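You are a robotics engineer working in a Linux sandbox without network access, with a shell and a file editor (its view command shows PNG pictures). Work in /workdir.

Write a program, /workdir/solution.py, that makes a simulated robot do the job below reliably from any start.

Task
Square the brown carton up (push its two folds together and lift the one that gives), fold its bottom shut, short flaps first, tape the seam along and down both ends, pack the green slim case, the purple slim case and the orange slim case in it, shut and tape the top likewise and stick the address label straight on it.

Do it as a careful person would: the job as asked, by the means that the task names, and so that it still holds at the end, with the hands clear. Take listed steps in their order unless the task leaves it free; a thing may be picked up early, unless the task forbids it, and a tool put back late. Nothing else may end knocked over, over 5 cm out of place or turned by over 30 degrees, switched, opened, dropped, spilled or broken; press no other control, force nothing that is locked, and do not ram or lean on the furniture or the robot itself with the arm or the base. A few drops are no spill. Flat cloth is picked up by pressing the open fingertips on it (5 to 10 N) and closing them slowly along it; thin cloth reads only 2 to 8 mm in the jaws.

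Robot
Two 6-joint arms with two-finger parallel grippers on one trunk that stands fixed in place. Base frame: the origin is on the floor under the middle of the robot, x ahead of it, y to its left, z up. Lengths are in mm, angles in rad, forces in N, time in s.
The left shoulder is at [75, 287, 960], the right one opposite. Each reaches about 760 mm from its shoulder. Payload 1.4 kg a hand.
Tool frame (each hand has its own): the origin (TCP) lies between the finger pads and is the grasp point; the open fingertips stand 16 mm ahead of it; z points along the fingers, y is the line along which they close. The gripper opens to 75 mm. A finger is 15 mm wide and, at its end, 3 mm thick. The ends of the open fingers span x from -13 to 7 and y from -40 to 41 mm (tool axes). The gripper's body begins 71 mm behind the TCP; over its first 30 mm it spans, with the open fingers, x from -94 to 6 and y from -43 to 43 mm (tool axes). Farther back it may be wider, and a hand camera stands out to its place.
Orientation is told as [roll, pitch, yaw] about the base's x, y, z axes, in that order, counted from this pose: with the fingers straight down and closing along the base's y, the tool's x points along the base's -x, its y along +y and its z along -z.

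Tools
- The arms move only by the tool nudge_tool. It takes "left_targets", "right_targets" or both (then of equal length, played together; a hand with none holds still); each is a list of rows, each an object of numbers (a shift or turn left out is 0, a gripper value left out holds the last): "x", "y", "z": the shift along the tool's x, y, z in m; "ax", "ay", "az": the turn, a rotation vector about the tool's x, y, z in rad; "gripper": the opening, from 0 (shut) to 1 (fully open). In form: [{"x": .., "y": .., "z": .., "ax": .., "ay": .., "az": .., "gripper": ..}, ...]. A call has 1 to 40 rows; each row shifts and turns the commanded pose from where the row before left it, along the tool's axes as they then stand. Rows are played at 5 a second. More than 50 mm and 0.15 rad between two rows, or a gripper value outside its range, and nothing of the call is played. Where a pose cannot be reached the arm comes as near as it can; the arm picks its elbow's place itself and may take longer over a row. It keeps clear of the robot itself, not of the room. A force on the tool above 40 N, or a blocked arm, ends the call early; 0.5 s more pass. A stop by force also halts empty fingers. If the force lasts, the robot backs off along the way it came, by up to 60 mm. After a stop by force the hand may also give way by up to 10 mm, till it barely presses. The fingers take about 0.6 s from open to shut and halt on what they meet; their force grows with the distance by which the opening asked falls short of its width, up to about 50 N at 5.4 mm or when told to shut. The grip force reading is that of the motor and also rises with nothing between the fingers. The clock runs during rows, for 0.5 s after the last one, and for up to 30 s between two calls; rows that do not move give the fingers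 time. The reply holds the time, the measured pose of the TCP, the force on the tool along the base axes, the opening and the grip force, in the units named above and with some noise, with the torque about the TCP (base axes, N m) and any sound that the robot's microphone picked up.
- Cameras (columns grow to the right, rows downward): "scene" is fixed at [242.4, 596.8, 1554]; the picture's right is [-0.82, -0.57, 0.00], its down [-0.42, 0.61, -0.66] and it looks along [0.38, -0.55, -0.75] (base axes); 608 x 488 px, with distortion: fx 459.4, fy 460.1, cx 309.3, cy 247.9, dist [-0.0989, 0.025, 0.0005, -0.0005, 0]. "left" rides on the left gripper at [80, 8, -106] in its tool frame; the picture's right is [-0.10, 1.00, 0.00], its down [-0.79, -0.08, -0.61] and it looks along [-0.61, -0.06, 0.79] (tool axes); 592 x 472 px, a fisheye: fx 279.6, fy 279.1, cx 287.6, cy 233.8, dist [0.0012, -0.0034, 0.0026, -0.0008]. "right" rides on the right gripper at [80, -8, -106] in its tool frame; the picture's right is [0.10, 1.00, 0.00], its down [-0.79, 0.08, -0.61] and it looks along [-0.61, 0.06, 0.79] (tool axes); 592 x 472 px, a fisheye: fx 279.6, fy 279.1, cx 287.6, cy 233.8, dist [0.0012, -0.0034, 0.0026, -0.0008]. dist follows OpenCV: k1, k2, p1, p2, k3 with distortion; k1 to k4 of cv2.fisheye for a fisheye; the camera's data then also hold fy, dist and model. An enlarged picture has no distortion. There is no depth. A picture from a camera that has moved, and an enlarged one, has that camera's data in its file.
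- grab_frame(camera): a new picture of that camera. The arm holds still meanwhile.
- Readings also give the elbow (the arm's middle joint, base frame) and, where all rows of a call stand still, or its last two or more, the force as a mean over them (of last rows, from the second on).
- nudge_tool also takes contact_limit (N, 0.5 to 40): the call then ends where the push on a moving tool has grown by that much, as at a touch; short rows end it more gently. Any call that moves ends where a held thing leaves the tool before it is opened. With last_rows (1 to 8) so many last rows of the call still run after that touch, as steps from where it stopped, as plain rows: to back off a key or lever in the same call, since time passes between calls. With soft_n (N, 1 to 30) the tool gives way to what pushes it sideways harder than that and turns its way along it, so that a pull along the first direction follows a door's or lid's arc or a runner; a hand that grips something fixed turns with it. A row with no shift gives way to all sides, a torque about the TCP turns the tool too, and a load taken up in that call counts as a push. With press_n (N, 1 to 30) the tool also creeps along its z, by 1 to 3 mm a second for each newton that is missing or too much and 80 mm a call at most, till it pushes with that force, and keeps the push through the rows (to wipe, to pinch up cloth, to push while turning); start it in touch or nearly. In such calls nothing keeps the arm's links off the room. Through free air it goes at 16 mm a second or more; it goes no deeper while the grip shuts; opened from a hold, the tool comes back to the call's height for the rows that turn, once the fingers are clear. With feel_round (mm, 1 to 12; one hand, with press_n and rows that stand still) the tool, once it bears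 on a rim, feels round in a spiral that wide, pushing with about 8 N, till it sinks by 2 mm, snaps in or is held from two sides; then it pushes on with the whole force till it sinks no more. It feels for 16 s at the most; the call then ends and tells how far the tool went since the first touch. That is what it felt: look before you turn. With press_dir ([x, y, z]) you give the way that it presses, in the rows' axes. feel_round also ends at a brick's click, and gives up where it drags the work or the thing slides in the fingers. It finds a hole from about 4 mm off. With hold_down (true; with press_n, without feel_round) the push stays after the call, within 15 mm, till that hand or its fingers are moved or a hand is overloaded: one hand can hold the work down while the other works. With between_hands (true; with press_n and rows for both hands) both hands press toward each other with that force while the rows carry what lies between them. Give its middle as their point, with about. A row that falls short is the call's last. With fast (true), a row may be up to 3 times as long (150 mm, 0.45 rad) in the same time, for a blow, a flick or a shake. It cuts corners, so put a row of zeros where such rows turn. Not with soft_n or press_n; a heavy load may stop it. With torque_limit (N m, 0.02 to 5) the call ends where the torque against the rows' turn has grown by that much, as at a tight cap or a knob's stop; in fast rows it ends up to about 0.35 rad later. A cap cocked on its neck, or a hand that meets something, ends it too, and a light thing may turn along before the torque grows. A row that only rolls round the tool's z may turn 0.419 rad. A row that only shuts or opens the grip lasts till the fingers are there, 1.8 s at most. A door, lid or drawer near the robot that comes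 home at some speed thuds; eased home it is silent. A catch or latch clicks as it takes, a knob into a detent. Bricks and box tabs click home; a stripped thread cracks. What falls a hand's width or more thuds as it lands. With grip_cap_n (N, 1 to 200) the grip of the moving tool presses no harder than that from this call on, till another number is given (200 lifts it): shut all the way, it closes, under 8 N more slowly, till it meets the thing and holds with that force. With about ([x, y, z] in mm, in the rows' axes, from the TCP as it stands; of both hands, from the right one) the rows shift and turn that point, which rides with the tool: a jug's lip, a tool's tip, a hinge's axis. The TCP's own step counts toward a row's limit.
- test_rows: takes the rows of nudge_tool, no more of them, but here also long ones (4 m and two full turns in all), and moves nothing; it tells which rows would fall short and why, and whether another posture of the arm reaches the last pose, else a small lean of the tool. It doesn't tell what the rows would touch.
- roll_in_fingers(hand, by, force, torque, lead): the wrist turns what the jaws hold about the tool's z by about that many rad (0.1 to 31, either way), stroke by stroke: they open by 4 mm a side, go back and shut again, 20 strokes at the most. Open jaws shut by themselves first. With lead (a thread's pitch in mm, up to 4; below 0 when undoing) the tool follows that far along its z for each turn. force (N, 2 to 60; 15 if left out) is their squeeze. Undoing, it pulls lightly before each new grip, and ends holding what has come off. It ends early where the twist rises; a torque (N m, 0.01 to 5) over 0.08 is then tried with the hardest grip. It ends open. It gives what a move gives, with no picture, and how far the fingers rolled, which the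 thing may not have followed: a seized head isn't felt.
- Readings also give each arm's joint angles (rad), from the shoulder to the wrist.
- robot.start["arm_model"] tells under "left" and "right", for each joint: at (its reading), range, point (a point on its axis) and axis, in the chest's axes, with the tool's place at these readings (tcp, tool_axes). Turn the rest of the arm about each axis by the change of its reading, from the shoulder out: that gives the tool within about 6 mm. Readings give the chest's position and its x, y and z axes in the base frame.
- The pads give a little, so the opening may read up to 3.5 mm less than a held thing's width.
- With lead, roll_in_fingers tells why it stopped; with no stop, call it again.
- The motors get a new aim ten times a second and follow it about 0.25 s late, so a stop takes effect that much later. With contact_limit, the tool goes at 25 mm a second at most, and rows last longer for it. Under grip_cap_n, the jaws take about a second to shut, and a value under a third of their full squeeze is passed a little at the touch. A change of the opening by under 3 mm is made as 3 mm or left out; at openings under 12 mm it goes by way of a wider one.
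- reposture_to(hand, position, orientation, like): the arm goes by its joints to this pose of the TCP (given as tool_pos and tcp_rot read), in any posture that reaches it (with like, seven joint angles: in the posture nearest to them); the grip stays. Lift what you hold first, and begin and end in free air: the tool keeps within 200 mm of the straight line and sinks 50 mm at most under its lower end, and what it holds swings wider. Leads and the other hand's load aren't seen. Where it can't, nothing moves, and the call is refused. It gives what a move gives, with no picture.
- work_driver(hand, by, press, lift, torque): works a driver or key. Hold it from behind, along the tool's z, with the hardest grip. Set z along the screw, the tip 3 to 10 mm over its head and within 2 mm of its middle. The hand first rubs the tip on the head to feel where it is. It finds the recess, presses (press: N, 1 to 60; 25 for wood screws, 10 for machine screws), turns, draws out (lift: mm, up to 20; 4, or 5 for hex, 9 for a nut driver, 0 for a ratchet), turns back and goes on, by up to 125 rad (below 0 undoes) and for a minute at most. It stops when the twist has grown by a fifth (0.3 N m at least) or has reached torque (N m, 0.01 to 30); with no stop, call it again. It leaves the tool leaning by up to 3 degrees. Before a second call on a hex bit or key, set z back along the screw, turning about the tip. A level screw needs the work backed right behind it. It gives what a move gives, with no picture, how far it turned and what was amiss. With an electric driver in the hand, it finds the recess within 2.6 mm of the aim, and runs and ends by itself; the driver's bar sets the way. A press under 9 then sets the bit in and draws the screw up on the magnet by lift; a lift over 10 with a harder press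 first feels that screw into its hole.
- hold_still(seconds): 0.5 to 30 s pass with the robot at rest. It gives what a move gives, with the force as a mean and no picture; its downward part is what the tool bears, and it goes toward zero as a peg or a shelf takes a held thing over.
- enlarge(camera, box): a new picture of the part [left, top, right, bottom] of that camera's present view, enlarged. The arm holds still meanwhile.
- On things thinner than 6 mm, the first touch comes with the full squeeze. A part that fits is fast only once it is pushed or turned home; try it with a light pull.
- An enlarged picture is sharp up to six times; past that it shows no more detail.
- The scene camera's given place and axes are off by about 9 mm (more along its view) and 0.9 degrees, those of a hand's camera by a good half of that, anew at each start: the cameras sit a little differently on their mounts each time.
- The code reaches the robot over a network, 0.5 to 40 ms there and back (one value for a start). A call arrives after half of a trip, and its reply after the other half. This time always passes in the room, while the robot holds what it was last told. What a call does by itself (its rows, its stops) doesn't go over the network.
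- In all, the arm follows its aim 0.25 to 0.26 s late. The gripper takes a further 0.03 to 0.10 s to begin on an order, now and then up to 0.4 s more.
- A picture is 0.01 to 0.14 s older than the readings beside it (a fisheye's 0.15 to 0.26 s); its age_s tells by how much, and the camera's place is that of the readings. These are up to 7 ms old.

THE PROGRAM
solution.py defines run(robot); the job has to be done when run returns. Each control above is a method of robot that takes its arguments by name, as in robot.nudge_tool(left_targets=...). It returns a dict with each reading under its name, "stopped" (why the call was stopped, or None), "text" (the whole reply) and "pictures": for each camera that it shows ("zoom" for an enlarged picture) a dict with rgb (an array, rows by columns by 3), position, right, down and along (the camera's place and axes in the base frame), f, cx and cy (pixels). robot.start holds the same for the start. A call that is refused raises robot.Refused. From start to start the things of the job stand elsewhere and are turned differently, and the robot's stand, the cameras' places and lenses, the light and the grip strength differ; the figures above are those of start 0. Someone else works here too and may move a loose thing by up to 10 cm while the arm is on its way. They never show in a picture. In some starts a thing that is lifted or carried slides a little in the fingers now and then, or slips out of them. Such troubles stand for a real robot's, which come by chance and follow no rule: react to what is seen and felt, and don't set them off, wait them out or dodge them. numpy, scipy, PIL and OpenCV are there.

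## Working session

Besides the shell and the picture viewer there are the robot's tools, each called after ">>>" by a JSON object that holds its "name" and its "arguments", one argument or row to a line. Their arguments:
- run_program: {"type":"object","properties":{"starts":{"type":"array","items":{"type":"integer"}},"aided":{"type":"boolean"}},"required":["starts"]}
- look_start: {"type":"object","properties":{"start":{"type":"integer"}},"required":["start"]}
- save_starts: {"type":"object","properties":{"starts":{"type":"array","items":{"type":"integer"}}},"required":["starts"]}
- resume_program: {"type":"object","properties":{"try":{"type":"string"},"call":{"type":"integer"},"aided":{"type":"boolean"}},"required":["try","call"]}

Start 0 reads:
clock: 0.0
left_tool_pos: [258.6, 79.0, 987.2]
left_tcp_rot: [-0.012, 0.007, -0.014]
left_force: [-1.4, -0.2, -0.2]
left_wrist_torque: [-0.04, 0.02, -0.01]
left_grip_width: 75.0
left_grip_force: 0.0
left_joint angles: [0.733, 0.213, 0.0, 1.564, 1.363, 1.557, 0.719]
left_elbow: [116.0, 249.0, 1218.0]
right_tool_pos: [307.1, -125.7, 955.9]
right_tcp_rot: [0.016, 0.002, 0.016]
right_force: [0.1, 0.0, -0.2]
right_wrist_torque: [0.01, -0.04, -0.01]
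right_grip_width: 75.0
right_grip_force: 0.0
right_joint angles: [0.534, 0.255, 0.0, 1.632, 1.248, 1.557, 0.52]
right_elbow: [134.2, -256.0, 1215.2]
chest position: [0.0, -0.1, 960.0]
chest axes: [[1.0, -0.0002, 0.0], [0.0002, 1.0, 0.0], [0.0, 0.0, 1.0]]
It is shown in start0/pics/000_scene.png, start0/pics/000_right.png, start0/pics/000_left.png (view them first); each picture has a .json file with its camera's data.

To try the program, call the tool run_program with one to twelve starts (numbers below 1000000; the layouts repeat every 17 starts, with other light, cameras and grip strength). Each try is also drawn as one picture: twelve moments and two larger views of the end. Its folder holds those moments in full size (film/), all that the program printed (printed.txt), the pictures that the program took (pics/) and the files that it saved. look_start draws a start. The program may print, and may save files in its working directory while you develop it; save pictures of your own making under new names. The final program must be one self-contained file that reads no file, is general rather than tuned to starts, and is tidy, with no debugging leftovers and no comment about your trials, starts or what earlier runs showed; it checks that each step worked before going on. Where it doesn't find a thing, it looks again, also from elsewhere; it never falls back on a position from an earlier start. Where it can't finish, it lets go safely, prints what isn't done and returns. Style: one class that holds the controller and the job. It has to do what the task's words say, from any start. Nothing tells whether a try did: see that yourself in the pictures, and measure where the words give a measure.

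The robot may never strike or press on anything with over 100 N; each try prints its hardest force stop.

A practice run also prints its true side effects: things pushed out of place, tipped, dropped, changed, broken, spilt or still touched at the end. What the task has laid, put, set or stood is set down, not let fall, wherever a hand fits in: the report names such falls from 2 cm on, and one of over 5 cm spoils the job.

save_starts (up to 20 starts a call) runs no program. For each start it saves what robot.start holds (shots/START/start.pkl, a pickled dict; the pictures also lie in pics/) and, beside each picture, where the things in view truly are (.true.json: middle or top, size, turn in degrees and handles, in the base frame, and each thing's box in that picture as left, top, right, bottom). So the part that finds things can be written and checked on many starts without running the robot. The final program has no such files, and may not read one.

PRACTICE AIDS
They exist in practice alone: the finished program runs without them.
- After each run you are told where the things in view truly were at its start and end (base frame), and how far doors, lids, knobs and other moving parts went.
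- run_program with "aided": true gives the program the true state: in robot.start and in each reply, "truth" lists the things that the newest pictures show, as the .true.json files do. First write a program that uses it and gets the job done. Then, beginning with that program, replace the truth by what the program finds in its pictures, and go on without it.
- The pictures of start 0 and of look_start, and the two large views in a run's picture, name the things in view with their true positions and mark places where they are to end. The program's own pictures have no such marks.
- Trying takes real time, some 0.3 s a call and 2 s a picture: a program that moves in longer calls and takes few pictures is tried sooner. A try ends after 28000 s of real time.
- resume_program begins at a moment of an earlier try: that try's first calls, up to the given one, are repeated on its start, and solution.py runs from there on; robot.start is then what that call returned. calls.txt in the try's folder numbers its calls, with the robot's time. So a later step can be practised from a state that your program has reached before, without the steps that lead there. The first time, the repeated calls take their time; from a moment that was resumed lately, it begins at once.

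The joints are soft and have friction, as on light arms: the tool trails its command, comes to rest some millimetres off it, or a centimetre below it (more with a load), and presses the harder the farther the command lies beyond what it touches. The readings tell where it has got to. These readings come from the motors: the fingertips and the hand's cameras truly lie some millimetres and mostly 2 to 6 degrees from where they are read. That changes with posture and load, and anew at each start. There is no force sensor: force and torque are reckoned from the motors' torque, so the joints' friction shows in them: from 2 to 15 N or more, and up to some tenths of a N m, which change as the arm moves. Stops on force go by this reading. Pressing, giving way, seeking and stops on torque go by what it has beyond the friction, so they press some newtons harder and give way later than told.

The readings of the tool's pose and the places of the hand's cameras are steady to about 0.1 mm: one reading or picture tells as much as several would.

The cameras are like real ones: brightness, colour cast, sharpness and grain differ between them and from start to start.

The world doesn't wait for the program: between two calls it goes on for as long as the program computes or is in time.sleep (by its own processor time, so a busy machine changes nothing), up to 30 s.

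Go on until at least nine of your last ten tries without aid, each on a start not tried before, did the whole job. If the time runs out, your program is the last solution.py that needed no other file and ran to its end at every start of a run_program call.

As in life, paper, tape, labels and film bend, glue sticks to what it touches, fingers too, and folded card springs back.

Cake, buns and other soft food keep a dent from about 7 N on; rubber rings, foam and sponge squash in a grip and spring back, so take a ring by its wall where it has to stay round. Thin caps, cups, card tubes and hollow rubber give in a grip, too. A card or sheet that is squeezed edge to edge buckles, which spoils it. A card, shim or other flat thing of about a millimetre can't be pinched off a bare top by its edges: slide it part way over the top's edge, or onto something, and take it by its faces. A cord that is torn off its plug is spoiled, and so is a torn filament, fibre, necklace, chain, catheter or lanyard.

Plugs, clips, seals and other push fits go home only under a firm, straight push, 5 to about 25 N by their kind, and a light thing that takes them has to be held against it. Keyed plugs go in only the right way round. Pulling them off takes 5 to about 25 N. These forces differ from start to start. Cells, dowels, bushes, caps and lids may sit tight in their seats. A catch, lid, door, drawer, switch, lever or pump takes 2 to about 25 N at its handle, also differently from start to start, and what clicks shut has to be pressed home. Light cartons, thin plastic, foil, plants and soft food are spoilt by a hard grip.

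```bash
cd /workdir; ls -laR . | head -50; cat start0/pics/*.json; nproc; free -g; python3 -c "import sys, cv2, scipy, numpy; print(sys.version, cv2.__version__, scipy.__version__, numpy.__version__)"; pip list 2>/dev/null
```

```text
.:
total 16
drwxr-xr-x  4 agent agent 4096 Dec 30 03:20 .
drwxr-xr-x 22 root  root  4096 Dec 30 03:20 ..
drwxr-xr-x  2 agent agent 4096 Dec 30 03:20 pics
drwxr-xr-x  3 agent agent 4096 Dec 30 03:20 start0

./pics:
total 8
drwxr-xr-x 2 agent agent 4096 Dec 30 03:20 .
drwxr-xr-x 4 agent agent 4096 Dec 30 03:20 ..

./start0:
total 12
drwxr-xr-x 3 agent agent 4096 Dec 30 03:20 .
drwxr-xr-x 4 agent agent 4096 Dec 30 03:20 ..
drwxr-xr-x 2 agent agent 4096 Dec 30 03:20 pics

./start0/pics:
total 1116
drwxr-xr-x 2 agent agent   4096 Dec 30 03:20 .
drwxr-xr-x 3 agent agent   4096 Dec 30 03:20 ..
-rw-r--r-- 1 agent agent    274 Jan  1  1970 000_left.json
-rw-r--r-- 1 agent agent 405396 Jan  1  1970 000_left.png
-rw-r--r-- 1 agent agent    274 Jan  1  1970 000_right.json
-rw-r--r-- 1 agent agent 305978 Jan  1  1970 000_right.png
-rw-r--r-- 1 agent agent    274 Jan  1  1970 000_scene.json
-rw-r--r-- 1 agent agent 406041 Jan  1  1970 000_scene.png
{"position": [180.4, 89.3, 1094.2], "right": [0.1112, 0.9937, -0.0137], "down": [0.7905, -0.0801, 0.6072], "along": [0.6023, -0.0783, -0.7944], "f": 279.6, "cx": 287.6, "cy": 233.8, "fy": 279.1, "dist": [0.0012, -0.0034, 0.0026, -0.0008], "model": "fisheye", "age_s": 0.171}{"position": [226.9, -136.4, 1063.1], "right": [-0.1126, 0.9935, 0.0141], "down": [0.7871, 0.0806, 0.6114], "along": [0.6064, 0.0799, -0.7912], "f": 279.6, "cx": 287.6, "cy": 233.8, "fy": 279.1, "dist": [0.0012, -0.0034, 0.0026, -0.0008], "model": "fisheye", "age_s": 0.217}{"position": [242.4, 596.8, 1554.0], "right": [-0.8232, -0.5678, 0.0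], "down": [-0.4242, 0.6149, -0.6648], "along": [0.3775, -0.5472, -0.747], "f": 459.4, "cx": 309.3, "cy": 247.9, "fy": 460.1, "dist": [-0.0989, 0.025, 0.0005, -0.0005, 0], "model": "radial", "age_s": 0.026}2
               total        used        free      shared  buff/cache   available
Mem:               3           0           3           0           0           3
Swap:              0           0           0
3.13.15 (main, Aug  5 2026, 12:25:43) [GCC 15.3.0] 4.12.0 1.16.1 2.3.5
```

View /workdir/start0/pics/000_scene.png

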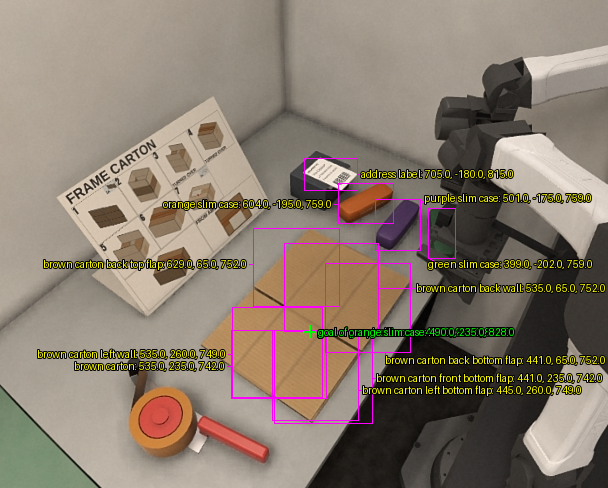

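View /workdir/start0/pics/000_right.png

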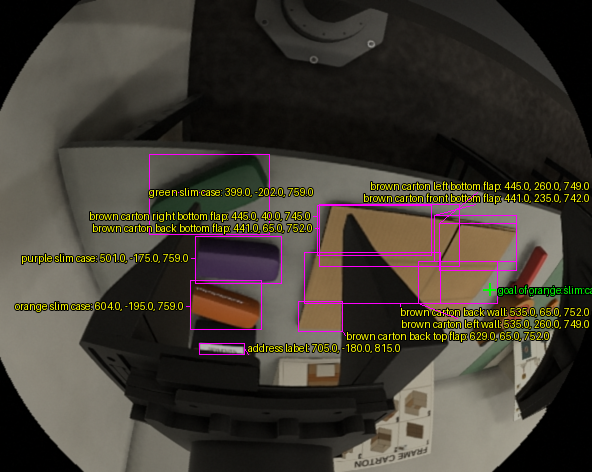

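View /workdir/start0/pics/000_left.png

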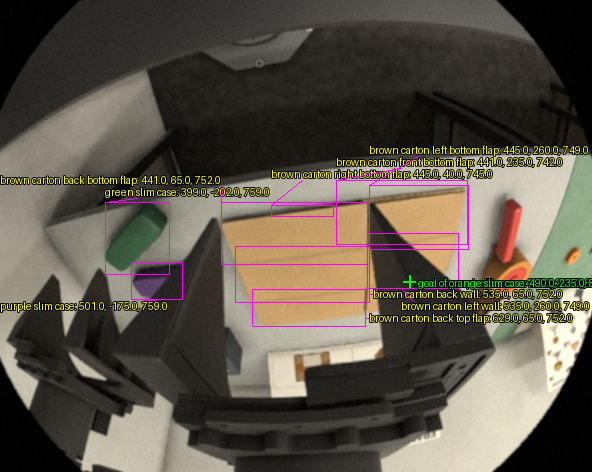

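>>> {"name": "save_starts", "arguments": {
  "starts": [0,1,2,3,4,5,6,7,8,9,10,11,12,13,14,15,16]
}}

```text
shots/0: start.pkl, pics/000_scene.true.json, pics/000_right.true.json, pics/000_left.true.json
shots/1: start.pkl, pics/000_scene.true.json, pics/000_right.true.json, pics/000_left.true.json
shots/2: start.pkl, pics/000_scene.true.json, pics/000_right.true.json, pics/000_left.true.json
shots/3: start.pkl, pics/000_scene.true.json, pics/000_right.true.json, pics/000_left.true.json
shots/4: start.pkl, pics/000_scene.true.json, pics/000_right.true.json, pics/000_left.true.json
shots/5: start.pkl, pics/000_scene.true.json, pics/000_right.true.json, pics/000_left.true.json
shots/6: start.pkl, pics/000_scene.true.json, pics/000_right.true.json, pics/000_left.true.json
shots/7: start.pkl, pics/000_scene.true.json, pics/000_right.true.json, pics/000_left.true.json
shots/8: start.pkl, pics/000_scene.true.json, pics/000_right.true.json, pics/000_left.true.json
shots/9: start.pkl, pics/000_scene.true.json, pics/000_right.true.json, pics/000_left.true.json
shots/10: start.pkl, pics/000_scene.true.json, pics/000_right.true.json, pics/000_left.true.json
shots/11: start.pkl, pics/000_scene.true.json, pics/000_right.true.json, pics/000_left.true.json
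shots/12: start.pkl, pics/000_scene.true.json, pics/000_right.true.json, pics/000_left.true.json
shots/13: start.pkl, pics/000_scene.true.json, pics/000_right.true.json, pics/000_left.true.json
shots/14: start.pkl, pics/000_scene.true.json, pics/000_right.true.json, pics/000_left.true.json
shots/15: start.pkl, pics/000_scene.true.json, pics/000_right.true.json, pics/000_left.true.json
shots/16: start.pkl, pics/000_scene.true.json, pics/000_right.true.json, pics/000_left.true.json
```

>>> {"name": "look_start", "arguments": {
  "start": 1
}}

```text
clock: 0.0
left_tool_pos: [307.3, 127.5, 955.7]
left_tcp_rot: [-0.01, -0.001, -0.012]
left_force: [0.1, -0.2, -1.3]
left_wrist_torque: [-0.02, 0.01, -0.01]
left_grip_width: 75.2
left_grip_force: 0.1
left_joint angles: [0.532, 0.251, 0.0, 1.635, 1.248, 1.564, 0.52]
left_elbow: [133.9, 255.9, 1216.1]
right_tool_pos: [323.8, -224.1, 955.2]
right_tcp_rot: [0.009, 0.003, 0.006]
right_force: [0.7, 0.4, -0.3]
right_wrist_torque: [0.01, 0.01, 0.0]
right_grip_width: 75.2
right_grip_force: 0.0
right_joint angles: [0.237, 0.178, 0.0, 1.731, 1.234, 1.56, 0.232]
right_elbow: [124.8, -284.1, 1219.9]
chest position: [-0.1, -0.1, 960.0]
chest axes: [[1.0, -0.0002, 0.0], [0.0002, 1.0, 0.0], [0.0, 0.0, 1.0]]
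pictures: runs/002_start1/pics/000_scene.png, runs/002_start1/pics/000_right.png, runs/002_start1/pics/000_left.png
```

```bash
cd /workdir; ls shots/0 shots/0/pics; cat shots/0/pics/000_scene.true.json; python3 -c "
import pickle
d=pickle.load(open('shots/0/start.pkl','rb'))
for k,v in d.items():
    if k=='pictures':
        for c,p in v.items(): print(c,{a:(b if a!='rgb' else b.shape) for a,b in p.items()})
    else: print(k,repr(v))
"
```

```text
shots/0:
pics
start.pkl

shots/0/pics:
000_left.json
000_left.png
000_left.true.json
000_right.json
000_right.png
000_right.true.json
000_scene.json
000_scene.png
000_scene.true.json
{"time_s": 0.0, "things": [{"name": "brown carton", "centre": [535.0, 235.0, 742.0], "size": [220.0, 101.0, 4.0], "yaw": -90.0, "tilt": 0, "foot_top_z": [740.0, 743.0], "box": [231, 330, 326, 398]}, {"name": "green slim case", "centre": [399.0, -202.0, 759.0], "size": [154.0, 52.0, 38.0], "yaw": -61.0, "tilt": 0, "foot_top_z": [740.0, 778.0], "box": [428, 208, 455, 258]}, {"name": "brown carton inside", "top": [490.0, 235.0, 828.0], "size": [208.0, 158.0], "yaw": -90.0}, {"name": "purple slim case", "centre": [501.0, -175.0, 759.0], "size": [154.0, 52.0, 38.0], "yaw": -90.0, "tilt": 0, "foot_top_z": [740.0, 778.0], "box": [375, 199, 420, 250]}, {"name": "orange slim case", "centre": [604.0, -195.0, 759.0], "size": [154.0, 52.0, 38.0], "yaw": 71.0, "tilt": 0, "foot_top_z": [740.0, 778.0], "box": [338, 183, 393, 223]}, {"name": "address label", "centre": [705.0, -180.0, 815.0], "size": [76.0, 114.0, 0.0], "yaw": -90.0, "tilt": 0, "foot_top_z": [814.0, 816.0], "box": [304, 158, 357, 190]}, {"name": "brown carton back bottom flap", "centre": [441.0, 65.0, 752.0], "handles": [[406.0, 29.0, 752.0]], "moves": "turns", "axis": [0.0, -1.0, 0.0], "pivot":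 [484.0, 65.0, 752.0], "now": 0.0, "shut_open": [90.0, 0.0], "box": [325, 263, 410, 352]}, {"name": "brown carton right bottom flap", "centre": [445.0, 40.0, 745.0], "handles": [[410.0, 67.0, 744.0]], "moves": "turns", "axis": [0.0, 1.0, -0.03], "pivot": [488.0, 40.0, 745.0], "now": -0.0, "shut_open": [90.0, 0.0]}, {"name": "brown carton front bottom flap", "centre": [441.0, 235.0, 742.0], "handles": [[406.0, 271.0, 742.0]], "moves": "turns", "axis": [0.0, 1.0, 0.0], "pivot": [484.0, 235.0, 742.0], "now": 0.0, "shut_open": [90.0, 0.0], "box": [274, 330, 372, 423]}, {"name": "brown carton left bottom flap", "centre": [445.0, 260.0, 749.0], "handles": [[410.0, 233.0, 750.0]], "moves": "turns", "axis": [0.0, -1.0, 0.03], "pivot": [488.0, 260.0, 749.0], "now": 0.0, "shut_open": [90.0, 0.0], "box": [272, 330, 358, 420]}, {"name": "brown carton back wall", "centre": [535.0, 65.0, 752.0], "moves": "turns", "axis": [-1.0, 0.0, 0.0], "pivot": [535.0, -45.0, 750.0], "now": 178.0, "shut_open": [90.0, 0.0], "box": [284, 243, 378, 331]}, {"name": "brown carton left wall", "centre": [535.0, 260.0, 749.0], "moves": "turns", "axis": [-1.0, 0.0, 0.0], "pivot": [535.0, 175.0, 750.0], "now": 2.0, "shut_open": [90.0, 0.0], "box": [232, 307, 322, 397]}, {"name": "brown carton back top flap", "centre": [629.0, 65.0, 752.0], "handles": [[664.0, 65.0, 752.0]], "moves": "turns", "axis": [0.0, 1.0, 0.0], "pivot": [586.0, 65.0, 752.0], "now": 0.0, "shut_open": [90.0, 0.0], "box": [253, 228, 339, 306]}]}stopped None
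text 'clock: 0.0\nleft_tool_pos: [258.6, 79.0, 987.2]\nleft_tcp_rot: [-0.012, 0.007, -0.014]\nleft_force: [-1.4, -0.2, -0.2]\nleft_wrist_torque: [-0.04, 0.02, -0.01]\nleft_grip_width: 75.0\nleft_grip_force: 0.0\nleft_joint angles: [0.733, 0.213, 0.0, 1.564, 1.363, 1.557, 0.719]\nleft_elbow: [116.0, 249.0, 1218.0]\nright_tool_pos: [307.1, -125.7, 955.9]\nright_tcp_rot: [0.016, 0.002, 0.016]\nright_force: [0.1, 0.0, -0.2]\nright_wrist_torque: [0.01, -0.04, -0.01]\nright_grip_width: 75.0\nright_grip_force: 0.0\nright_joint angles: [0.534, 0.255, 0.0, 1.632, 1.248, 1.557, 0.52]\nright_elbow: [134.2, -256.0, 1215.2]\nchest position: [0.0, -0.1, 960.0]\nchest axes: [[1.0, -0.0002, 0.0], [0.0002, 1.0, 0.0], [0.0, 0.0, 1.0]]'
clock 0.0
left_tool_pos [258.6, 79.0, 987.2]
left_tcp_rot [-0.012, 0.007, -0.014]
left_force [-1.4, -0.2, -0.2]
left_wrist_torque [-0.04, 0.02, -0.01]
left_grip_width 75.0
left_grip_force 0.0
left_joint angles [0.733, 0.213, 0.0, 1.564, 1.363, 1.557, 0.719]
left_elbow [116.0, 249.0, 1218.0]
right_tool_pos [307.1, -125.7, 955.9]
right_tcp_rot [0.016, 0.002, 0.016]
right_force [0.1, 0.0, -0.2]
right_wrist_torque [0.01, -0.04, -0.01]
right_grip_width 75.0
right_grip_force 0.0
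right_joint angles [0.534, 0.255, 0.0, 1.632, 1.248, 1.557, 0.52]
right_elbow [134.2, -256.0, 1215.2]
chest position [0.0, -0.1, 960.0]
chest axes [[1.0, -0.0002, 0.0], [0.0002, 1.0, 0.0], [0.0, 0.0, 1.0]]
scene {'position': array([ 242.4,  596.8, 1554. ]), 'right': array([-0.8232, -0.5678,  0.    ]), 'down': array([-0.4242,  0.6149, -0.6648]), 'along': array([ 0.3775, -0.5472, -0.747 ]), 'f': 459.4, 'cx': 309.3, 'cy': 247.9, 'fy': 460.1, 'dist': array([-0.0989,  0.025 ,  0.0005, -0.0005,  0.    ]), 'model': 'radial', 'age_s': 0.026, 'rgb': (488, 608, 3)}
right {'position': array([ 226.9, -136.4, 1063.1]), 'right': array([-0.1126,  0.9935,  0.0141]), 'down': array([0.7871, 0.0806, 0.6114]), 'along': array([ 0.6064,  0.0799, -0.7912]), 'f': 279.6, 'cx': 287.6, 'cy': 233.8, 'fy': 279.1, 'dist': array([ 0.0012, -0.0034,  0.0026, -0.0008]), 'model': 'fisheye', 'age_s': 0.217, 'rgb': (472, 592, 3)}
left {'position': array([ 180.4,   89.3, 1094.2]), 'right': array([ 0.1112,  0.9937, -0.0137]), 'down': array([ 0.7905, -0.0801,  0.6072]), 'along': array([ 0.6023, -0.0783, -0.7944]), 'f': 279.6, 'cx': 287.6, 'cy': 233.8, 'fy': 279.1, 'dist': array([ 0.0012, -0.0034,  0.0026, -0.0008]), 'model': 'fisheye', 'age_s': 0.171, 'rgb': (472, 592, 3)}
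arm_model {'left': {'at': [0.73339, 0.21206, 0.0, 1.56347, 1.36258, 1.55718, 0.71977], 'range': [[-2.58309, 3.01942], [-1.53589, 2.05949], [0.0, 0.0], [0.03491, 3.05433], [-1.53589, 1.53589], [0.03491, 3.10669], [-2.05949, 2.05949]], 'point': [[60.0, 300.0, -40.9], [74.8, 286.6, 0.0], [74.8, 286.6, 0.0], [116.1, 249.4, 258.1], [303.4, 80.7, 267.0], [333.0, 54.1, 193.2], [303.4, 80.1, 157.7]], 'axis': [[0.0, 0.0, -1.0], [0.6693, 0.743, 0.0], [0.0, 0.0, 0.0], [0.6693, 0.743, 0.0], [0.6693, 0.743, 0.0], [0.7429, -0.6693, 0.0034], [0.0065, 0.0124, 0.9999]], 'slides': [False, False, False, False, False, False, False], 'tcp': [258.5, 79.1, 27.0], 'tool_axes': [[-0.9999, 0.0137, 0.0064], [0.0136, 0.9998, -0.0125], [-0.0065, -0.0124, -0.9999]]}, 'right': {'at': [0.53477, 0.25499, 0.0, 1.63171, 1.24843, 1.55736, 0.51958], 'range': [[-2.58309, 3.01942], [-1.53589, 2.05949], [0.0, 0.0], [0.03491, 3.05433], [-1.53589, 1.53589], [0.03491, 3.10669], [-2.05949, 2.05949]], 'point': [[60.0, -300.0, -40.9], [77.2, -289.8, 0.0], [77.2, -289.8, 0.0], [134.5, -255.8, 255.5], [350.9, -127.6, 236.4], [385.3, -107.3, 162.6], [351.3, -126.9, 127.1]], 'axis': [[0.0, 0.0, 1.0], [-0.5097, 0.8604, 0.0], [0.0, 0.0, 0.0], [-0.5097, 0.8604, 0.0], [-0.5097, 0.8604, 0.0], [-0.8603, -0.5097, -0.0065], [-0.0013, 0.0149, -0.9999]], 'slides': [False, False, False, False, False, False, False], 'tcp': [307.1, -125.6, -3.9], 'tool_axes': [[-0.9999, -0.0154, 0.0011], [-0.0153, 0.9998, 0.0149], [-0.0013, 0.0149, -0.9999]]}}
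```

View /workdir/runs/002_start1/pics/000_scene.png

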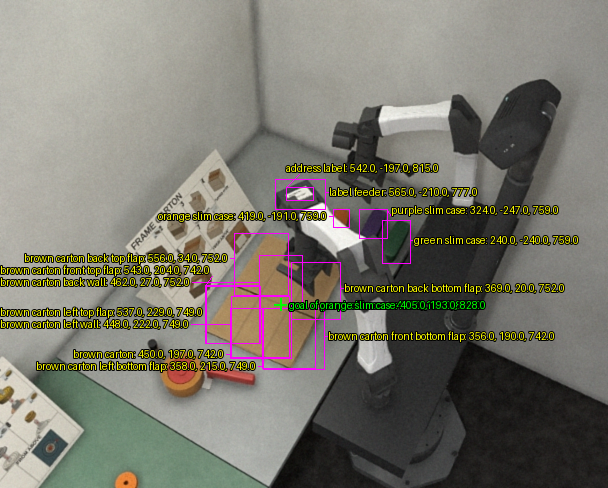

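```bash
cd /workdir; mkdir -p dev; cat > dev/tab.py <<'E'
import json,glob,pickle,numpy as np,cv2
ims=[]
for s in range(17):
    th={}
    for c in ['scene','left','right']:
        for t in json.load(open(f'shots/{s}/pics/000_{c}.true.json'))['things']:
            th.setdefault(t['name'],t)
    d=pickle.load(open(f'shots/{s}/start.pkl','rb'))
    print('==',s,'cam',d['pictures']['scene']['position'],d['pictures']['scene']['along'],d['pictures']['scene']['f'],d['pictures']['scene']['rgb'].shape,'chest',d['chest position'], d['left_tool_pos'],d['right_tool_pos'])
    for n,t in th.items():
        if 'flap' in n or 'wall' in n: continue
        print('   ',n,{k:v for k,v in t.items() if k not in('name','box')})
    im=d['pictures']['scene']['rgb'][:,:,::-1].copy()
    cv2.putText(im,str(s),(10,30),0,1,(0,0,255),2)
    ims.append(cv2.resize(im,(608,488)))
ims.append(ims[0]*0)
for k in range(3):
    cv2.imwrite(f'dev/m{k}.png',np.vstack([np.hstack(ims[k*6+r*3:k*6+r*3+3]) for r in range(2)]))
E
python3 dev/tab.py
```

```text
== 0 cam [ 242.4  596.8 1554. ] [ 0.3775 -0.5472 -0.747 ] 459.4 (488, 608, 3) chest [0.0, -0.1, 960.0] [258.6, 79.0, 987.2] [307.1, -125.7, 955.9]
    brown carton {'centre': [535.0, 235.0, 742.0], 'size': [220.0, 101.0, 4.0], 'yaw': -90.0, 'tilt': 0, 'foot_top_z': [740.0, 743.0]}
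    green slim case {'centre': [399.0, -202.0, 759.0], 'size': [154.0, 52.0, 38.0], 'yaw': -61.0, 'tilt': 0, 'foot_top_z': [740.0, 778.0]}
    brown carton inside {'top': [490.0, 235.0, 828.0], 'size': [208.0, 158.0], 'yaw': -90.0}
    purple slim case {'centre': [501.0, -175.0, 759.0], 'size': [154.0, 52.0, 38.0], 'yaw': -90.0, 'tilt': 0, 'foot_top_z': [740.0, 778.0]}
    orange slim case {'centre': [604.0, -195.0, 759.0], 'size': [154.0, 52.0, 38.0], 'yaw': 71.0, 'tilt': 0, 'foot_top_z': [740.0, 778.0]}
    address label {'centre': [705.0, -180.0, 815.0], 'size': [76.0, 114.0, 0.0], 'yaw': -90.0, 'tilt': 0, 'foot_top_z': [814.0, 816.0]}
== 1 cam [ -82.1  901.3 2201.9] [ 0.2968 -0.5307 -0.7939] 592.0 (488, 608, 3) chest [-0.1, -0.1, 960.0] [307.3, 127.5, 955.7] [323.8, -224.1, 955.2]
    brown carton {'centre': [450.0, 197.0, 742.0], 'size': [220.0, 101.0, 4.0], 'yaw': -86.0, 'tilt': 0, 'foot_top_z': [740.0, 743.0]}
    green slim case {'centre': [240.0, -240.0, 759.0], 'size': [154.0, 52.0, 38.0], 'yaw': -87.0, 'tilt': 0, 'foot_top_z': [740.0, 778.0]}
    brown carton inside {'top': [405.0, 193.0, 828.0], 'size': [208.0, 158.0], 'yaw': -86.0}
    purple slim case {'centre': [324.0, -247.0, 759.0], 'size': [154.0, 52.0, 38.0], 'yaw': -86.0, 'tilt': 0, 'foot_top_z': [740.0, 778.0]}
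    orange slim case {'centre': [419.0, -191.0, 759.0], 'size': [154.0, 52.0, 38.0], 'yaw': -74.0, 'tilt': 0, 'foot_top_z': [740.0, 778.0]}
    address label {'centre': [542.0, -197.0, 815.0], 'size': [76.0, 114.0, 0.0], 'yaw': -119.0, 'tilt': 0, 'foot_top_z': [814.0, 816.0]}
    label feeder {'centre': [565.0, -210.0, 777.0], 'size': [120.0, 118.0, 75.0], 'yaw': -119.0, 'tilt': 0, 'foot_top_z': [740.0, 815.0]}
== 2 cam [ 165.1  722.7 1406.7] [ 0.3228 -0.7096 -0.6263] 474.1 (488, 608, 3) chest [-0.1, -0.1, 960.0] [318.4, 109.7, 954.8] [302.9, -134.3, 955.7]
    brown carton {'centre': [356.0, 221.0, 742.0], 'size': [220.0, 101.0, 4.0], 'yaw': -66.0, 'tilt': 0, 'foot_top_z': [740.0, 743.0]}
    green slim case {'centre': [278.0, -229.0, 759.0], 'size': [154.0, 52.0, 38.0], 'yaw': -87.0, 'tilt': 0, 'foot_top_z': [740.0, 778.0]}
    brown carton inside {'top': [316.0, 202.0, 828.0], 'size': [208.0, 158.0], 'yaw': -66.0}
    purple slim case {'centre': [351.0, -175.0, 759.0], 'size': [154.0, 52.0, 38.0], 'yaw': -90.0, 'tilt': 0, 'foot_top_z': [740.0, 778.0]}
    orange slim case {'centre': [428.0, -169.0, 759.0], 'size': [154.0, 52.0, 38.0], 'yaw': 81.0, 'tilt': 0, 'foot_top_z': [740.0, 778.0]}
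    address label {'centre': [542.0, -159.0, 815.0], 'size': [76.0, 114.0, 0.0], 'yaw': -107.0, 'tilt': 0, 'foot_top_z': [814.0, 816.0]}
    label feeder {'centre': [566.0, -167.0, 777.0], 'size': [120.0, 118.0, 75.0], 'yaw': -107.0, 'tilt': 0, 'foot_top_z': [740.0, 815.0]}
    leaflet {'centre': [690.0, 188.0, 873.0], 'size': [420.0, 193.0, 265.0], 'yaw': -84.0, 'tilt': 0, 'foot_top_z': [740.0, 1005.0]}
== 3 cam [ 345.5  590.7 1527.5] [ 0.1499 -0.6824 -0.7154] 474.2 (488, 608, 3) chest [-0.2, 0.2, 960.3] [260.4, 73.1, 1014.9] [338.3, -202.5, 955.6]
    brown carton {'centre': [466.0, 136.0, 742.0], 'size': [220.0, 101.0, 4.0], 'yaw': -83.0, 'tilt': 0, 'foot_top_z': [740.0, 743.0]}
    green slim case {'centre': [365.0, -257.0, 759.0], 'size': [154.0, 52.0, 38.0], 'yaw': -88.0, 'tilt': 0, 'foot_top_z': [740.0, 778.0]}
    brown carton inside {'top': [422.0, 130.0, 828.0], 'size': [208.0, 158.0], 'yaw': -83.0}
    purple slim case {'centre': [467.0, -264.0, 759.0], 'size': [154.0, 52.0, 38.0], 'yaw': -88.0, 'tilt': 0, 'foot_top_z': [740.0, 778.0]}
    orange slim case {'centre': [626.0, -216.0, 759.0], 'size': [154.0, 52.0, 38.0], 'yaw': 99.0, 'tilt': 0, 'foot_top_z': [740.0, 778.0]}
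    address label {'centre': [720.0, -280.0, 815.0], 'size': [76.0, 114.0, 0.0], 'yaw': -88.0, 'tilt': 0, 'foot_top_z': [814.0, 816.0]}
== 4 cam [ 192.4  602.2 1554.8] [ 0.3157 -0.5721 -0.757 ] 451.1 (488, 608, 3) chest [0.0, 0.1, 960.0] [249.5, 111.0, 1021.5] [313.5, -108.8, 977.2]
    brown carton {'centre': [435.0, 235.0, 742.0], 'size': [220.0, 101.0, 4.0], 'yaw': -90.0, 'tilt': 0, 'foot_top_z': [740.0, 743.0]}
    green slim case {'centre': [317.0, -175.0, 759.0], 'size': [154.0, 52.0, 38.0], 'yaw': -90.0, 'tilt': 0, 'foot_top_z': [740.0, 778.0]}
    brown carton inside {'top': [390.0, 235.0, 828.0], 'size': [208.0, 158.0], 'yaw': -90.0}
    purple slim case {'centre': [401.0, -175.0, 759.0], 'size': [154.0, 52.0, 38.0], 'yaw': -90.0, 'tilt': 0, 'foot_top_z': [740.0, 778.0]}
    orange slim case {'centre': [485.0, -175.0, 759.0], 'size': [154.0, 52.0, 38.0], 'yaw': -90.0, 'tilt': 0, 'foot_top_z': [740.0, 778.0]}
    address label {'centre': [605.0, -180.0, 815.0], 'size': [76.0, 114.0, 0.0], 'yaw': -90.0, 'tilt': 0, 'foot_top_z': [814.0, 816.0]}
    label feeder {'centre': [631.0, -180.0, 777.0], 'size': [120.0, 118.0, 75.0], 'yaw': -90.0, 'tilt': 0, 'foot_top_z': [740.0, 815.0]}
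== 5 cam [  44.6  960.1 2218.3] [ 0.2134 -0.5537 -0.8049] 592.0 (488, 608, 3) chest [0.1, -0.1, 960.2] [297.3, 149.8, 1021.0] [258.8, -84.2, 995.8]
    brown carton {'centre': [489.0, 241.0, 742.0], 'size': [220.0, 101.0, 4.0], 'yaw': -98.0, 'tilt': 0, 'foot_top_z': [740.0, 743.0]}
    green slim case {'centre': [329.0, -151.0, 759.0], 'size': [154.0, 52.0, 38.0], 'yaw': -91.0, 'tilt': 0, 'foot_top_z': [740.0, 778.0]}
    brown carton inside {'top': [445.0, 247.0, 828.0], 'size': [208.0, 158.0], 'yaw': -98.0}
    purple slim case {'centre': [409.0, -195.0, 759.0], 'size': [154.0, 52.0, 38.0], 'yaw': -92.0, 'tilt': 0, 'foot_top_z': [740.0, 778.0]}
    orange slim case {'centre': [487.0, -153.0, 759.0], 'size': [154.0, 52.0, 38.0], 'yaw': -88.0, 'tilt': 0, 'foot_top_z': [740.0, 778.0]}
    address label {'centre': [595.0, -196.0, 815.0], 'size': [76.0, 114.0, 0.0], 'yaw': -56.0, 'tilt': 0, 'foot_top_z': [814.0, 816.0]}
    label feeder {'centre': [616.0, -181.0, 777.0], 'size': [120.0, 118.0, 75.0], 'yaw': -56.0, 'tilt': 0, 'foot_top_z': [740.0, 815.0]}
== 6 cam [  24.3  943.7 2278.5] [ 0.2299 -0.5413 -0.8088] 592.0 (488, 608, 3) chest [0.1, 0.1, 959.8] [314.1, 114.0, 955.9] [297.0, -148.8, 975.8]
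    brown carton {'centre': [514.0, 188.0, 742.0], 'size': [220.0, 101.0, 4.0], 'yaw': -97.0, 'tilt': 0, 'foot_top_z': [740.0, 743.0]}
    green slim case {'centre': [299.0, -258.0, 759.0], 'size': [154.0, 52.0, 38.0], 'yaw': -104.0, 'tilt': 0, 'foot_top_z': [740.0, 778.0]}
    brown carton inside {'top': [470.0, 194.0, 828.0], 'size': [208.0, 158.0], 'yaw': -97.0}
    purple slim case {'centre': [405.0, -214.0, 759.0], 'size': [154.0, 52.0, 38.0], 'yaw': -85.0, 'tilt': 0, 'foot_top_z': [740.0, 778.0]}
    orange slim case {'centre': [536.0, -206.0, 759.0], 'size': [154.0, 52.0, 38.0], 'yaw': -105.0, 'tilt': 0, 'foot_top_z': [740.0, 778.0]}
    address label {'centre': [666.0, -165.0, 815.0], 'size': [76.0, 114.0, 0.0], 'yaw': -115.0, 'tilt': 0, 'foot_top_z': [814.0, 816.0]}
    label feeder {'centre': [689.0, -176.0, 777.0], 'size': [120.0, 118.0, 75.0], 'yaw': -115.0, 'tilt': 0, 'foot_top_z': [740.0, 815.0]}
== 7 cam [ -26.8  652.7 1876.6] [ 0.2983 -0.5255 -0.7968] 592.0 (488, 608, 3) chest [0.0, -0.1, 959.8] [355.9, 172.7, 957.9] [354.6, -169.0, 956.8]
    brown carton {'centre': [429.0, 213.0, 742.0], 'size': [220.0, 101.0, 4.0], 'yaw': -95.0, 'tilt': 0, 'foot_top_z': [740.0, 743.0]}
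    green slim case {'centre': [267.0, -225.0, 759.0], 'size': [154.0, 52.0, 38.0], 'yaw': -90.0, 'tilt': 0, 'foot_top_z': [740.0, 778.0]}
    brown carton inside {'top': [385.0, 217.0, 828.0], 'size': [208.0, 158.0], 'yaw': -95.0}
    purple slim case {'centre': [351.0, -225.0, 759.0], 'size': [154.0, 52.0, 38.0], 'yaw': -90.0, 'tilt': 0, 'foot_top_z': [740.0, 778.0]}
    orange slim case {'centre': [435.0, -225.0, 759.0], 'size': [154.0, 52.0, 38.0], 'yaw': -90.0, 'tilt': 0, 'foot_top_z': [740.0, 778.0]}
    address label {'centre': [555.0, -230.0, 815.0], 'size': [76.0, 114.0, 0.0], 'yaw': -90.0, 'tilt': 0, 'foot_top_z': [814.0, 816.0]}
== 8 cam [-323.8  474.5 1478.5] [ 0.6807 -0.3248 -0.6567] 466.5 (488, 608, 3) chest [0.0, 0.0, 959.8] [271.3, 289.7, 1026.3] [270.7, 20.9, 956.2]
    brown carton {'centre': [258.0, 387.0, 742.0], 'size': [220.0, 101.0, 4.0], 'yaw': -76.0, 'tilt': 0, 'foot_top_z': [740.0, 743.0]}
    green slim case {'centre': [320.0, -18.0, 759.0], 'size': [154.0, 52.0, 38.0], 'yaw': -43.0, 'tilt': 0, 'foot_top_z': [740.0, 778.0]}
    brown carton inside {'top': [215.0, 376.0, 828.0], 'size': [208.0, 158.0], 'yaw': -76.0}
    purple slim case {'centre': [402.0, 20.0, 759.0], 'size': [154.0, 52.0, 38.0], 'yaw': -39.0, 'tilt': 0, 'foot_top_z': [740.0, 778.0]}
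    orange slim case {'centre': [565.0, 44.0, 759.0], 'size': [154.0, 52.0, 38.0], 'yaw': 174.0, 'tilt': 0, 'foot_top_z': [740.0, 778.0]}
    address label {'centre': [470.0, 218.0, 815.0], 'size': [76.0, 114.0, 0.0], 'yaw': -76.0, 'tilt': 0, 'foot_top_z': [814.0, 816.0]}
== 9 cam [ 285.5  716.9 1381.7] [ 0.2339 -0.7679 -0.5964] 470.0 (488, 608, 3) chest [0.0, 0.1, 960.0] [323.2, 75.9, 959.7] [293.9, -156.4, 1005.9]
    brown carton {'centre': [520.0, 156.0, 742.0], 'size': [220.0, 101.0, 4.0], 'yaw': -117.0, 'tilt': 0, 'foot_top_z': [740.0, 743.0]}
    green slim case {'centre': [353.0, -253.0, 759.0], 'size': [154.0, 52.0, 38.0], 'yaw': -96.0, 'tilt': 0, 'foot_top_z': [740.0, 778.0]}
    brown carton inside {'top': [480.0, 176.0, 828.0], 'size': [208.0, 158.0], 'yaw': -117.0}
    purple slim case {'centre': [445.0, -263.0, 759.0], 'size': [154.0, 52.0, 38.0], 'yaw': -79.0, 'tilt': 0, 'foot_top_z': [740.0, 778.0]}
    orange slim case {'centre': [582.0, -227.0, 759.0], 'size': [154.0, 52.0, 38.0], 'yaw': -90.0, 'tilt': 0, 'foot_top_z': [740.0, 778.0]}
    address label {'centre': [727.0, -215.0, 815.0], 'size': [76.0, 114.0, 0.0], 'yaw': -111.0, 'tilt': 0, 'foot_top_z': [814.0, 816.0]}
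== 10 cam [ 170.   513.6 1558.5] [ 0.2801 -0.5758 -0.7681] 432.3 (488, 608, 3) chest [-0.1, 0.2, 959.9] [253.3, 108.4, 1016.4] [343.2, -191.5, 956.6]
    green slim case {'centre': [377.0, -252.0, 759.0], 'size': [154.0, 52.0, 38.0], 'yaw': 94.0, 'tilt': 0, 'foot_top_z': [740.0, 778.0]}
    brown carton inside {'top': [463.0, 184.0, 828.0], 'size': [208.0, 158.0], 'yaw': -113.0}
    purple slim case {'centre': [458.0, -203.0, 759.0], 'size': [154.0, 52.0, 38.0], 'yaw': -85.0, 'tilt': 0, 'foot_top_z': [740.0, 778.0]}
    orange slim case {'centre': [538.0, -222.0, 759.0], 'size': [154.0, 52.0, 38.0], 'yaw': -88.0, 'tilt': 0, 'foot_top_z': [740.0, 778.0]}
    address label {'centre': [625.0, -260.0, 815.0], 'size': [76.0, 114.0, 0.0], 'yaw': -83.0, 'tilt': 0, 'foot_top_z': [814.0, 816.0]}
    label feeder {'centre': [651.0, -257.0, 777.0], 'size': [120.0, 118.0, 75.0], 'yaw': -83.0, 'tilt': 0, 'foot_top_z': [740.0, 815.0]}
== 11 cam [  95.9  978.3 1639.9] [ 0.353  -0.7054 -0.6147] 592.0 (488, 608, 3) chest [0.0, 0.2, 960.1] [250.4, 105.1, 1022.0] [306.5, -126.0, 956.9]
    brown carton {'centre': [562.0, 230.0, 742.0], 'size': [220.0, 101.0, 4.0], 'yaw': -108.0, 'tilt': 0, 'foot_top_z': [740.0, 743.0]}
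    green slim case {'centre': [343.0, -229.0, 759.0], 'size': [154.0, 52.0, 38.0], 'yaw': -107.0, 'tilt': 0, 'foot_top_z': [740.0, 778.0]}
    brown carton inside {'top': [519.0, 244.0, 828.0], 'size': [208.0, 158.0], 'yaw': -108.0}
    purple slim case {'centre': [451.0, -175.0, 759.0], 'size': [154.0, 52.0, 38.0], 'yaw': -90.0, 'tilt': 0, 'foot_top_z': [740.0, 778.0]}
    orange slim case {'centre': [535.0, -175.0, 759.0], 'size': [154.0, 52.0, 38.0], 'yaw': -90.0, 'tilt': 0, 'foot_top_z': [740.0, 778.0]}
    address label {'centre': [655.0, -180.0, 815.0], 'size': [76.0, 114.0, 0.0], 'yaw': -90.0, 'tilt': 0, 'foot_top_z': [814.0, 816.0]}
    label feeder {'centre': [681.0, -180.0, 777.0], 'size': [120.0, 118.0, 75.0], 'yaw': -90.0, 'tilt': 0, 'foot_top_z': [740.0, 815.0]}
== 12 cam [ 275.   807.8 1373.3] [ 0.2369 -0.8013 -0.5494] 525.5 (488, 608, 3) chest [-0.1, -0.2, 960.1] [317.3, 102.7, 956.4] [341.3, -197.9, 976.0]
    brown carton {'centre': [471.0, 208.0, 742.0], 'size': [220.0, 101.0, 4.0], 'yaw': -73.0, 'tilt': 0, 'foot_top_z': [740.0, 743.0]}
    green slim case {'centre': [318.0, -255.0, 759.0], 'size': [154.0, 52.0, 38.0], 'yaw': 87.0, 'tilt': 0, 'foot_top_z': [740.0, 778.0]}
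    brown carton inside {'top': [428.0, 195.0, 828.0], 'size': [208.0, 158.0], 'yaw': -73.0}
    purple slim case {'centre': [437.0, -316.0, 759.0], 'size': [154.0, 52.0, 38.0], 'yaw': -121.0, 'tilt': 0, 'foot_top_z': [740.0, 778.0]}
    orange slim case {'centre': [492.0, -133.0, 759.0], 'size': [154.0, 52.0, 38.0], 'yaw': 26.0, 'tilt': 0, 'foot_top_z': [740.0, 778.0]}
    address label {'centre': [651.0, -179.0, 815.0], 'size': [76.0, 114.0, 0.0], 'yaw': -50.0, 'tilt': 0, 'foot_top_z': [814.0, 816.0]}
    label feeder {'centre': [671.0, -162.0, 777.0], 'size': [120.0, 118.0, 75.0], 'yaw': -50.0, 'tilt': 0, 'foot_top_z': [740.0, 815.0]}
== 13 cam [  98.6 1193.  2036.7] [ 0.2084 -0.6812 -0.7019] 592.0 (488, 608, 3) chest [-0.2, -0.1, 960.0] [303.8, 131.2, 956.9] [307.6, -124.2, 956.3]
    brown carton {'centre': [527.0, 230.0, 742.0], 'size': [220.0, 101.0, 4.0], 'yaw': -101.0, 'tilt': 0, 'foot_top_z': [740.0, 743.0]}
    green slim case {'centre': [343.0, -290.0, 759.0], 'size': [154.0, 52.0, 38.0], 'yaw': 97.0, 'tilt': 0, 'foot_top_z': [740.0, 778.0]}
    brown carton inside {'top': [483.0, 239.0, 828.0], 'size': [208.0, 158.0], 'yaw': -101.0}
    purple slim case {'centre': [433.0, -161.0, 759.0], 'size': [154.0, 52.0, 38.0], 'yaw': -79.0, 'tilt': 0, 'foot_top_z': [740.0, 778.0]}
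    orange slim case {'centre': [541.0, -141.0, 759.0], 'size': [154.0, 52.0, 38.0], 'yaw': -85.0, 'tilt': 0, 'foot_top_z': [740.0, 778.0]}
    address label {'centre': [626.0, -148.0, 815.0], 'size': [76.0, 114.0, 0.0], 'yaw': -90.0, 'tilt': 0, 'foot_top_z': [814.0, 816.0]}
== 14 cam [ 221.7  998.7 1588.3] [ 0.2287 -0.7738 -0.5907] 592.0 (488, 608, 3) chest [-0.2, 0.1, 959.9] [312.5, 108.8, 957.9] [313.5, -111.5, 987.3]
    brown carton {'centre': [473.0, 176.0, 742.0], 'size': [220.0, 101.0, 4.0], 'yaw': -102.0, 'tilt': 0, 'foot_top_z': [740.0, 743.0]}
    green slim case {'centre': [363.0, -171.0, 759.0], 'size': [154.0, 52.0, 38.0], 'yaw': 84.0, 'tilt': 0, 'foot_top_z': [740.0, 778.0]}
    brown carton inside {'top': [429.0, 185.0, 828.0], 'size': [208.0, 158.0], 'yaw': -102.0}
    purple slim case {'centre': [458.0, -237.0, 759.0], 'size': [154.0, 52.0, 38.0], 'yaw': -85.0, 'tilt': 0, 'foot_top_z': [740.0, 778.0]}
    orange slim case {'centre': [533.0, -243.0, 759.0], 'size': [154.0, 52.0, 38.0], 'yaw': -90.0, 'tilt': 0, 'foot_top_z': [740.0, 778.0]}
    address label {'centre': [629.0, -176.0, 815.0], 'size': [76.0, 114.0, 0.0], 'yaw': -72.0, 'tilt': 0, 'foot_top_z': [814.0, 816.0]}
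    label feeder {'centre': [654.0, -168.0, 777.0], 'size': [120.0, 118.0, 75.0], 'yaw': -72.0, 'tilt': 0, 'foot_top_z': [740.0, 815.0]}
    red tape gun {'centre': [525.0, 419.0, 769.0], 'size': [307.0, 125.0, 58.0], 'yaw': 17.0, 'tilt': 0, 'foot_top_z': [740.0, 798.0], 'handles': [[440.0, 376.0, 769.0]]}
== 15 cam [ 131.3 1025.9 1638.2] [ 0.2229 -0.7565 -0.6148] 592.0 (488, 608, 3) chest [0.0, -0.1, 960.1] [343.4, 200.4, 955.9] [304.3, -134.0, 1003.2]
    brown carton {'centre': [447.0, 240.0, 742.0], 'size': [220.0, 101.0, 4.0], 'yaw': -103.0, 'tilt': 0, 'foot_top_z': [740.0, 743.0]}
    green slim case {'centre': [306.0, -162.0, 759.0], 'size': [154.0, 52.0, 38.0], 'yaw': -98.0, 'tilt': 0, 'foot_top_z': [740.0, 778.0]}
    brown carton inside {'top': [404.0, 250.0, 828.0], 'size': [208.0, 158.0], 'yaw': -103.0}
    purple slim case {'centre': [440.0, -188.0, 759.0], 'size': [154.0, 52.0, 38.0], 'yaw': -172.0, 'tilt': 0, 'foot_top_z': [740.0, 778.0]}
    orange slim case {'centre': [641.0, 48.0, 759.0], 'size': [154.0, 52.0, 38.0], 'yaw': -72.0, 'tilt': 0, 'foot_top_z': [740.0, 778.0]}
    address label {'centre': [625.0, -177.0, 815.0], 'size': [76.0, 114.0, 0.0], 'yaw': -114.0, 'tilt': 0, 'foot_top_z': [814.0, 816.0]}
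== 16 cam [ 368.   677.7 1449.5] [ 0.1371 -0.7396 -0.6589] 476.8 (488, 608, 3) chest [-0.1, 0.1, 960.0] [320.6, 85.7, 956.8] [352.2, -172.2, 955.1]
    brown carton {'centre': [485.0, 185.0, 742.0], 'size': [220.0, 101.0, 4.0], 'yaw': -90.0, 'tilt': 0, 'foot_top_z': [740.0, 743.0]}
    green slim case {'centre': [367.0, -225.0, 759.0], 'size': [154.0, 52.0, 38.0], 'yaw': -90.0, 'tilt': 0, 'foot_top_z': [740.0, 778.0]}
    brown carton inside {'top': [440.0, 185.0, 828.0], 'size': [208.0, 158.0], 'yaw': -90.0}
    purple slim case {'centre': [451.0, -225.0, 759.0], 'size': [154.0, 52.0, 38.0], 'yaw': -90.0, 'tilt': 0, 'foot_top_z': [740.0, 778.0]}
    orange slim case {'centre': [535.0, -225.0, 759.0], 'size': [154.0, 52.0, 38.0], 'yaw': -90.0, 'tilt': 0, 'foot_top_z': [740.0, 778.0]}
    address label {'centre': [655.0, -230.0, 815.0], 'size': [76.0, 114.0, 0.0], 'yaw': -90.0, 'tilt': 0, 'foot_top_z': [814.0, 816.0]}
    label feeder {'centre': [681.0, -230.0, 777.0], 'size': [120.0, 118.0, 75.0], 'yaw': -90.0, 'tilt': 0, 'foot_top_z': [740.0, 815.0]}
```

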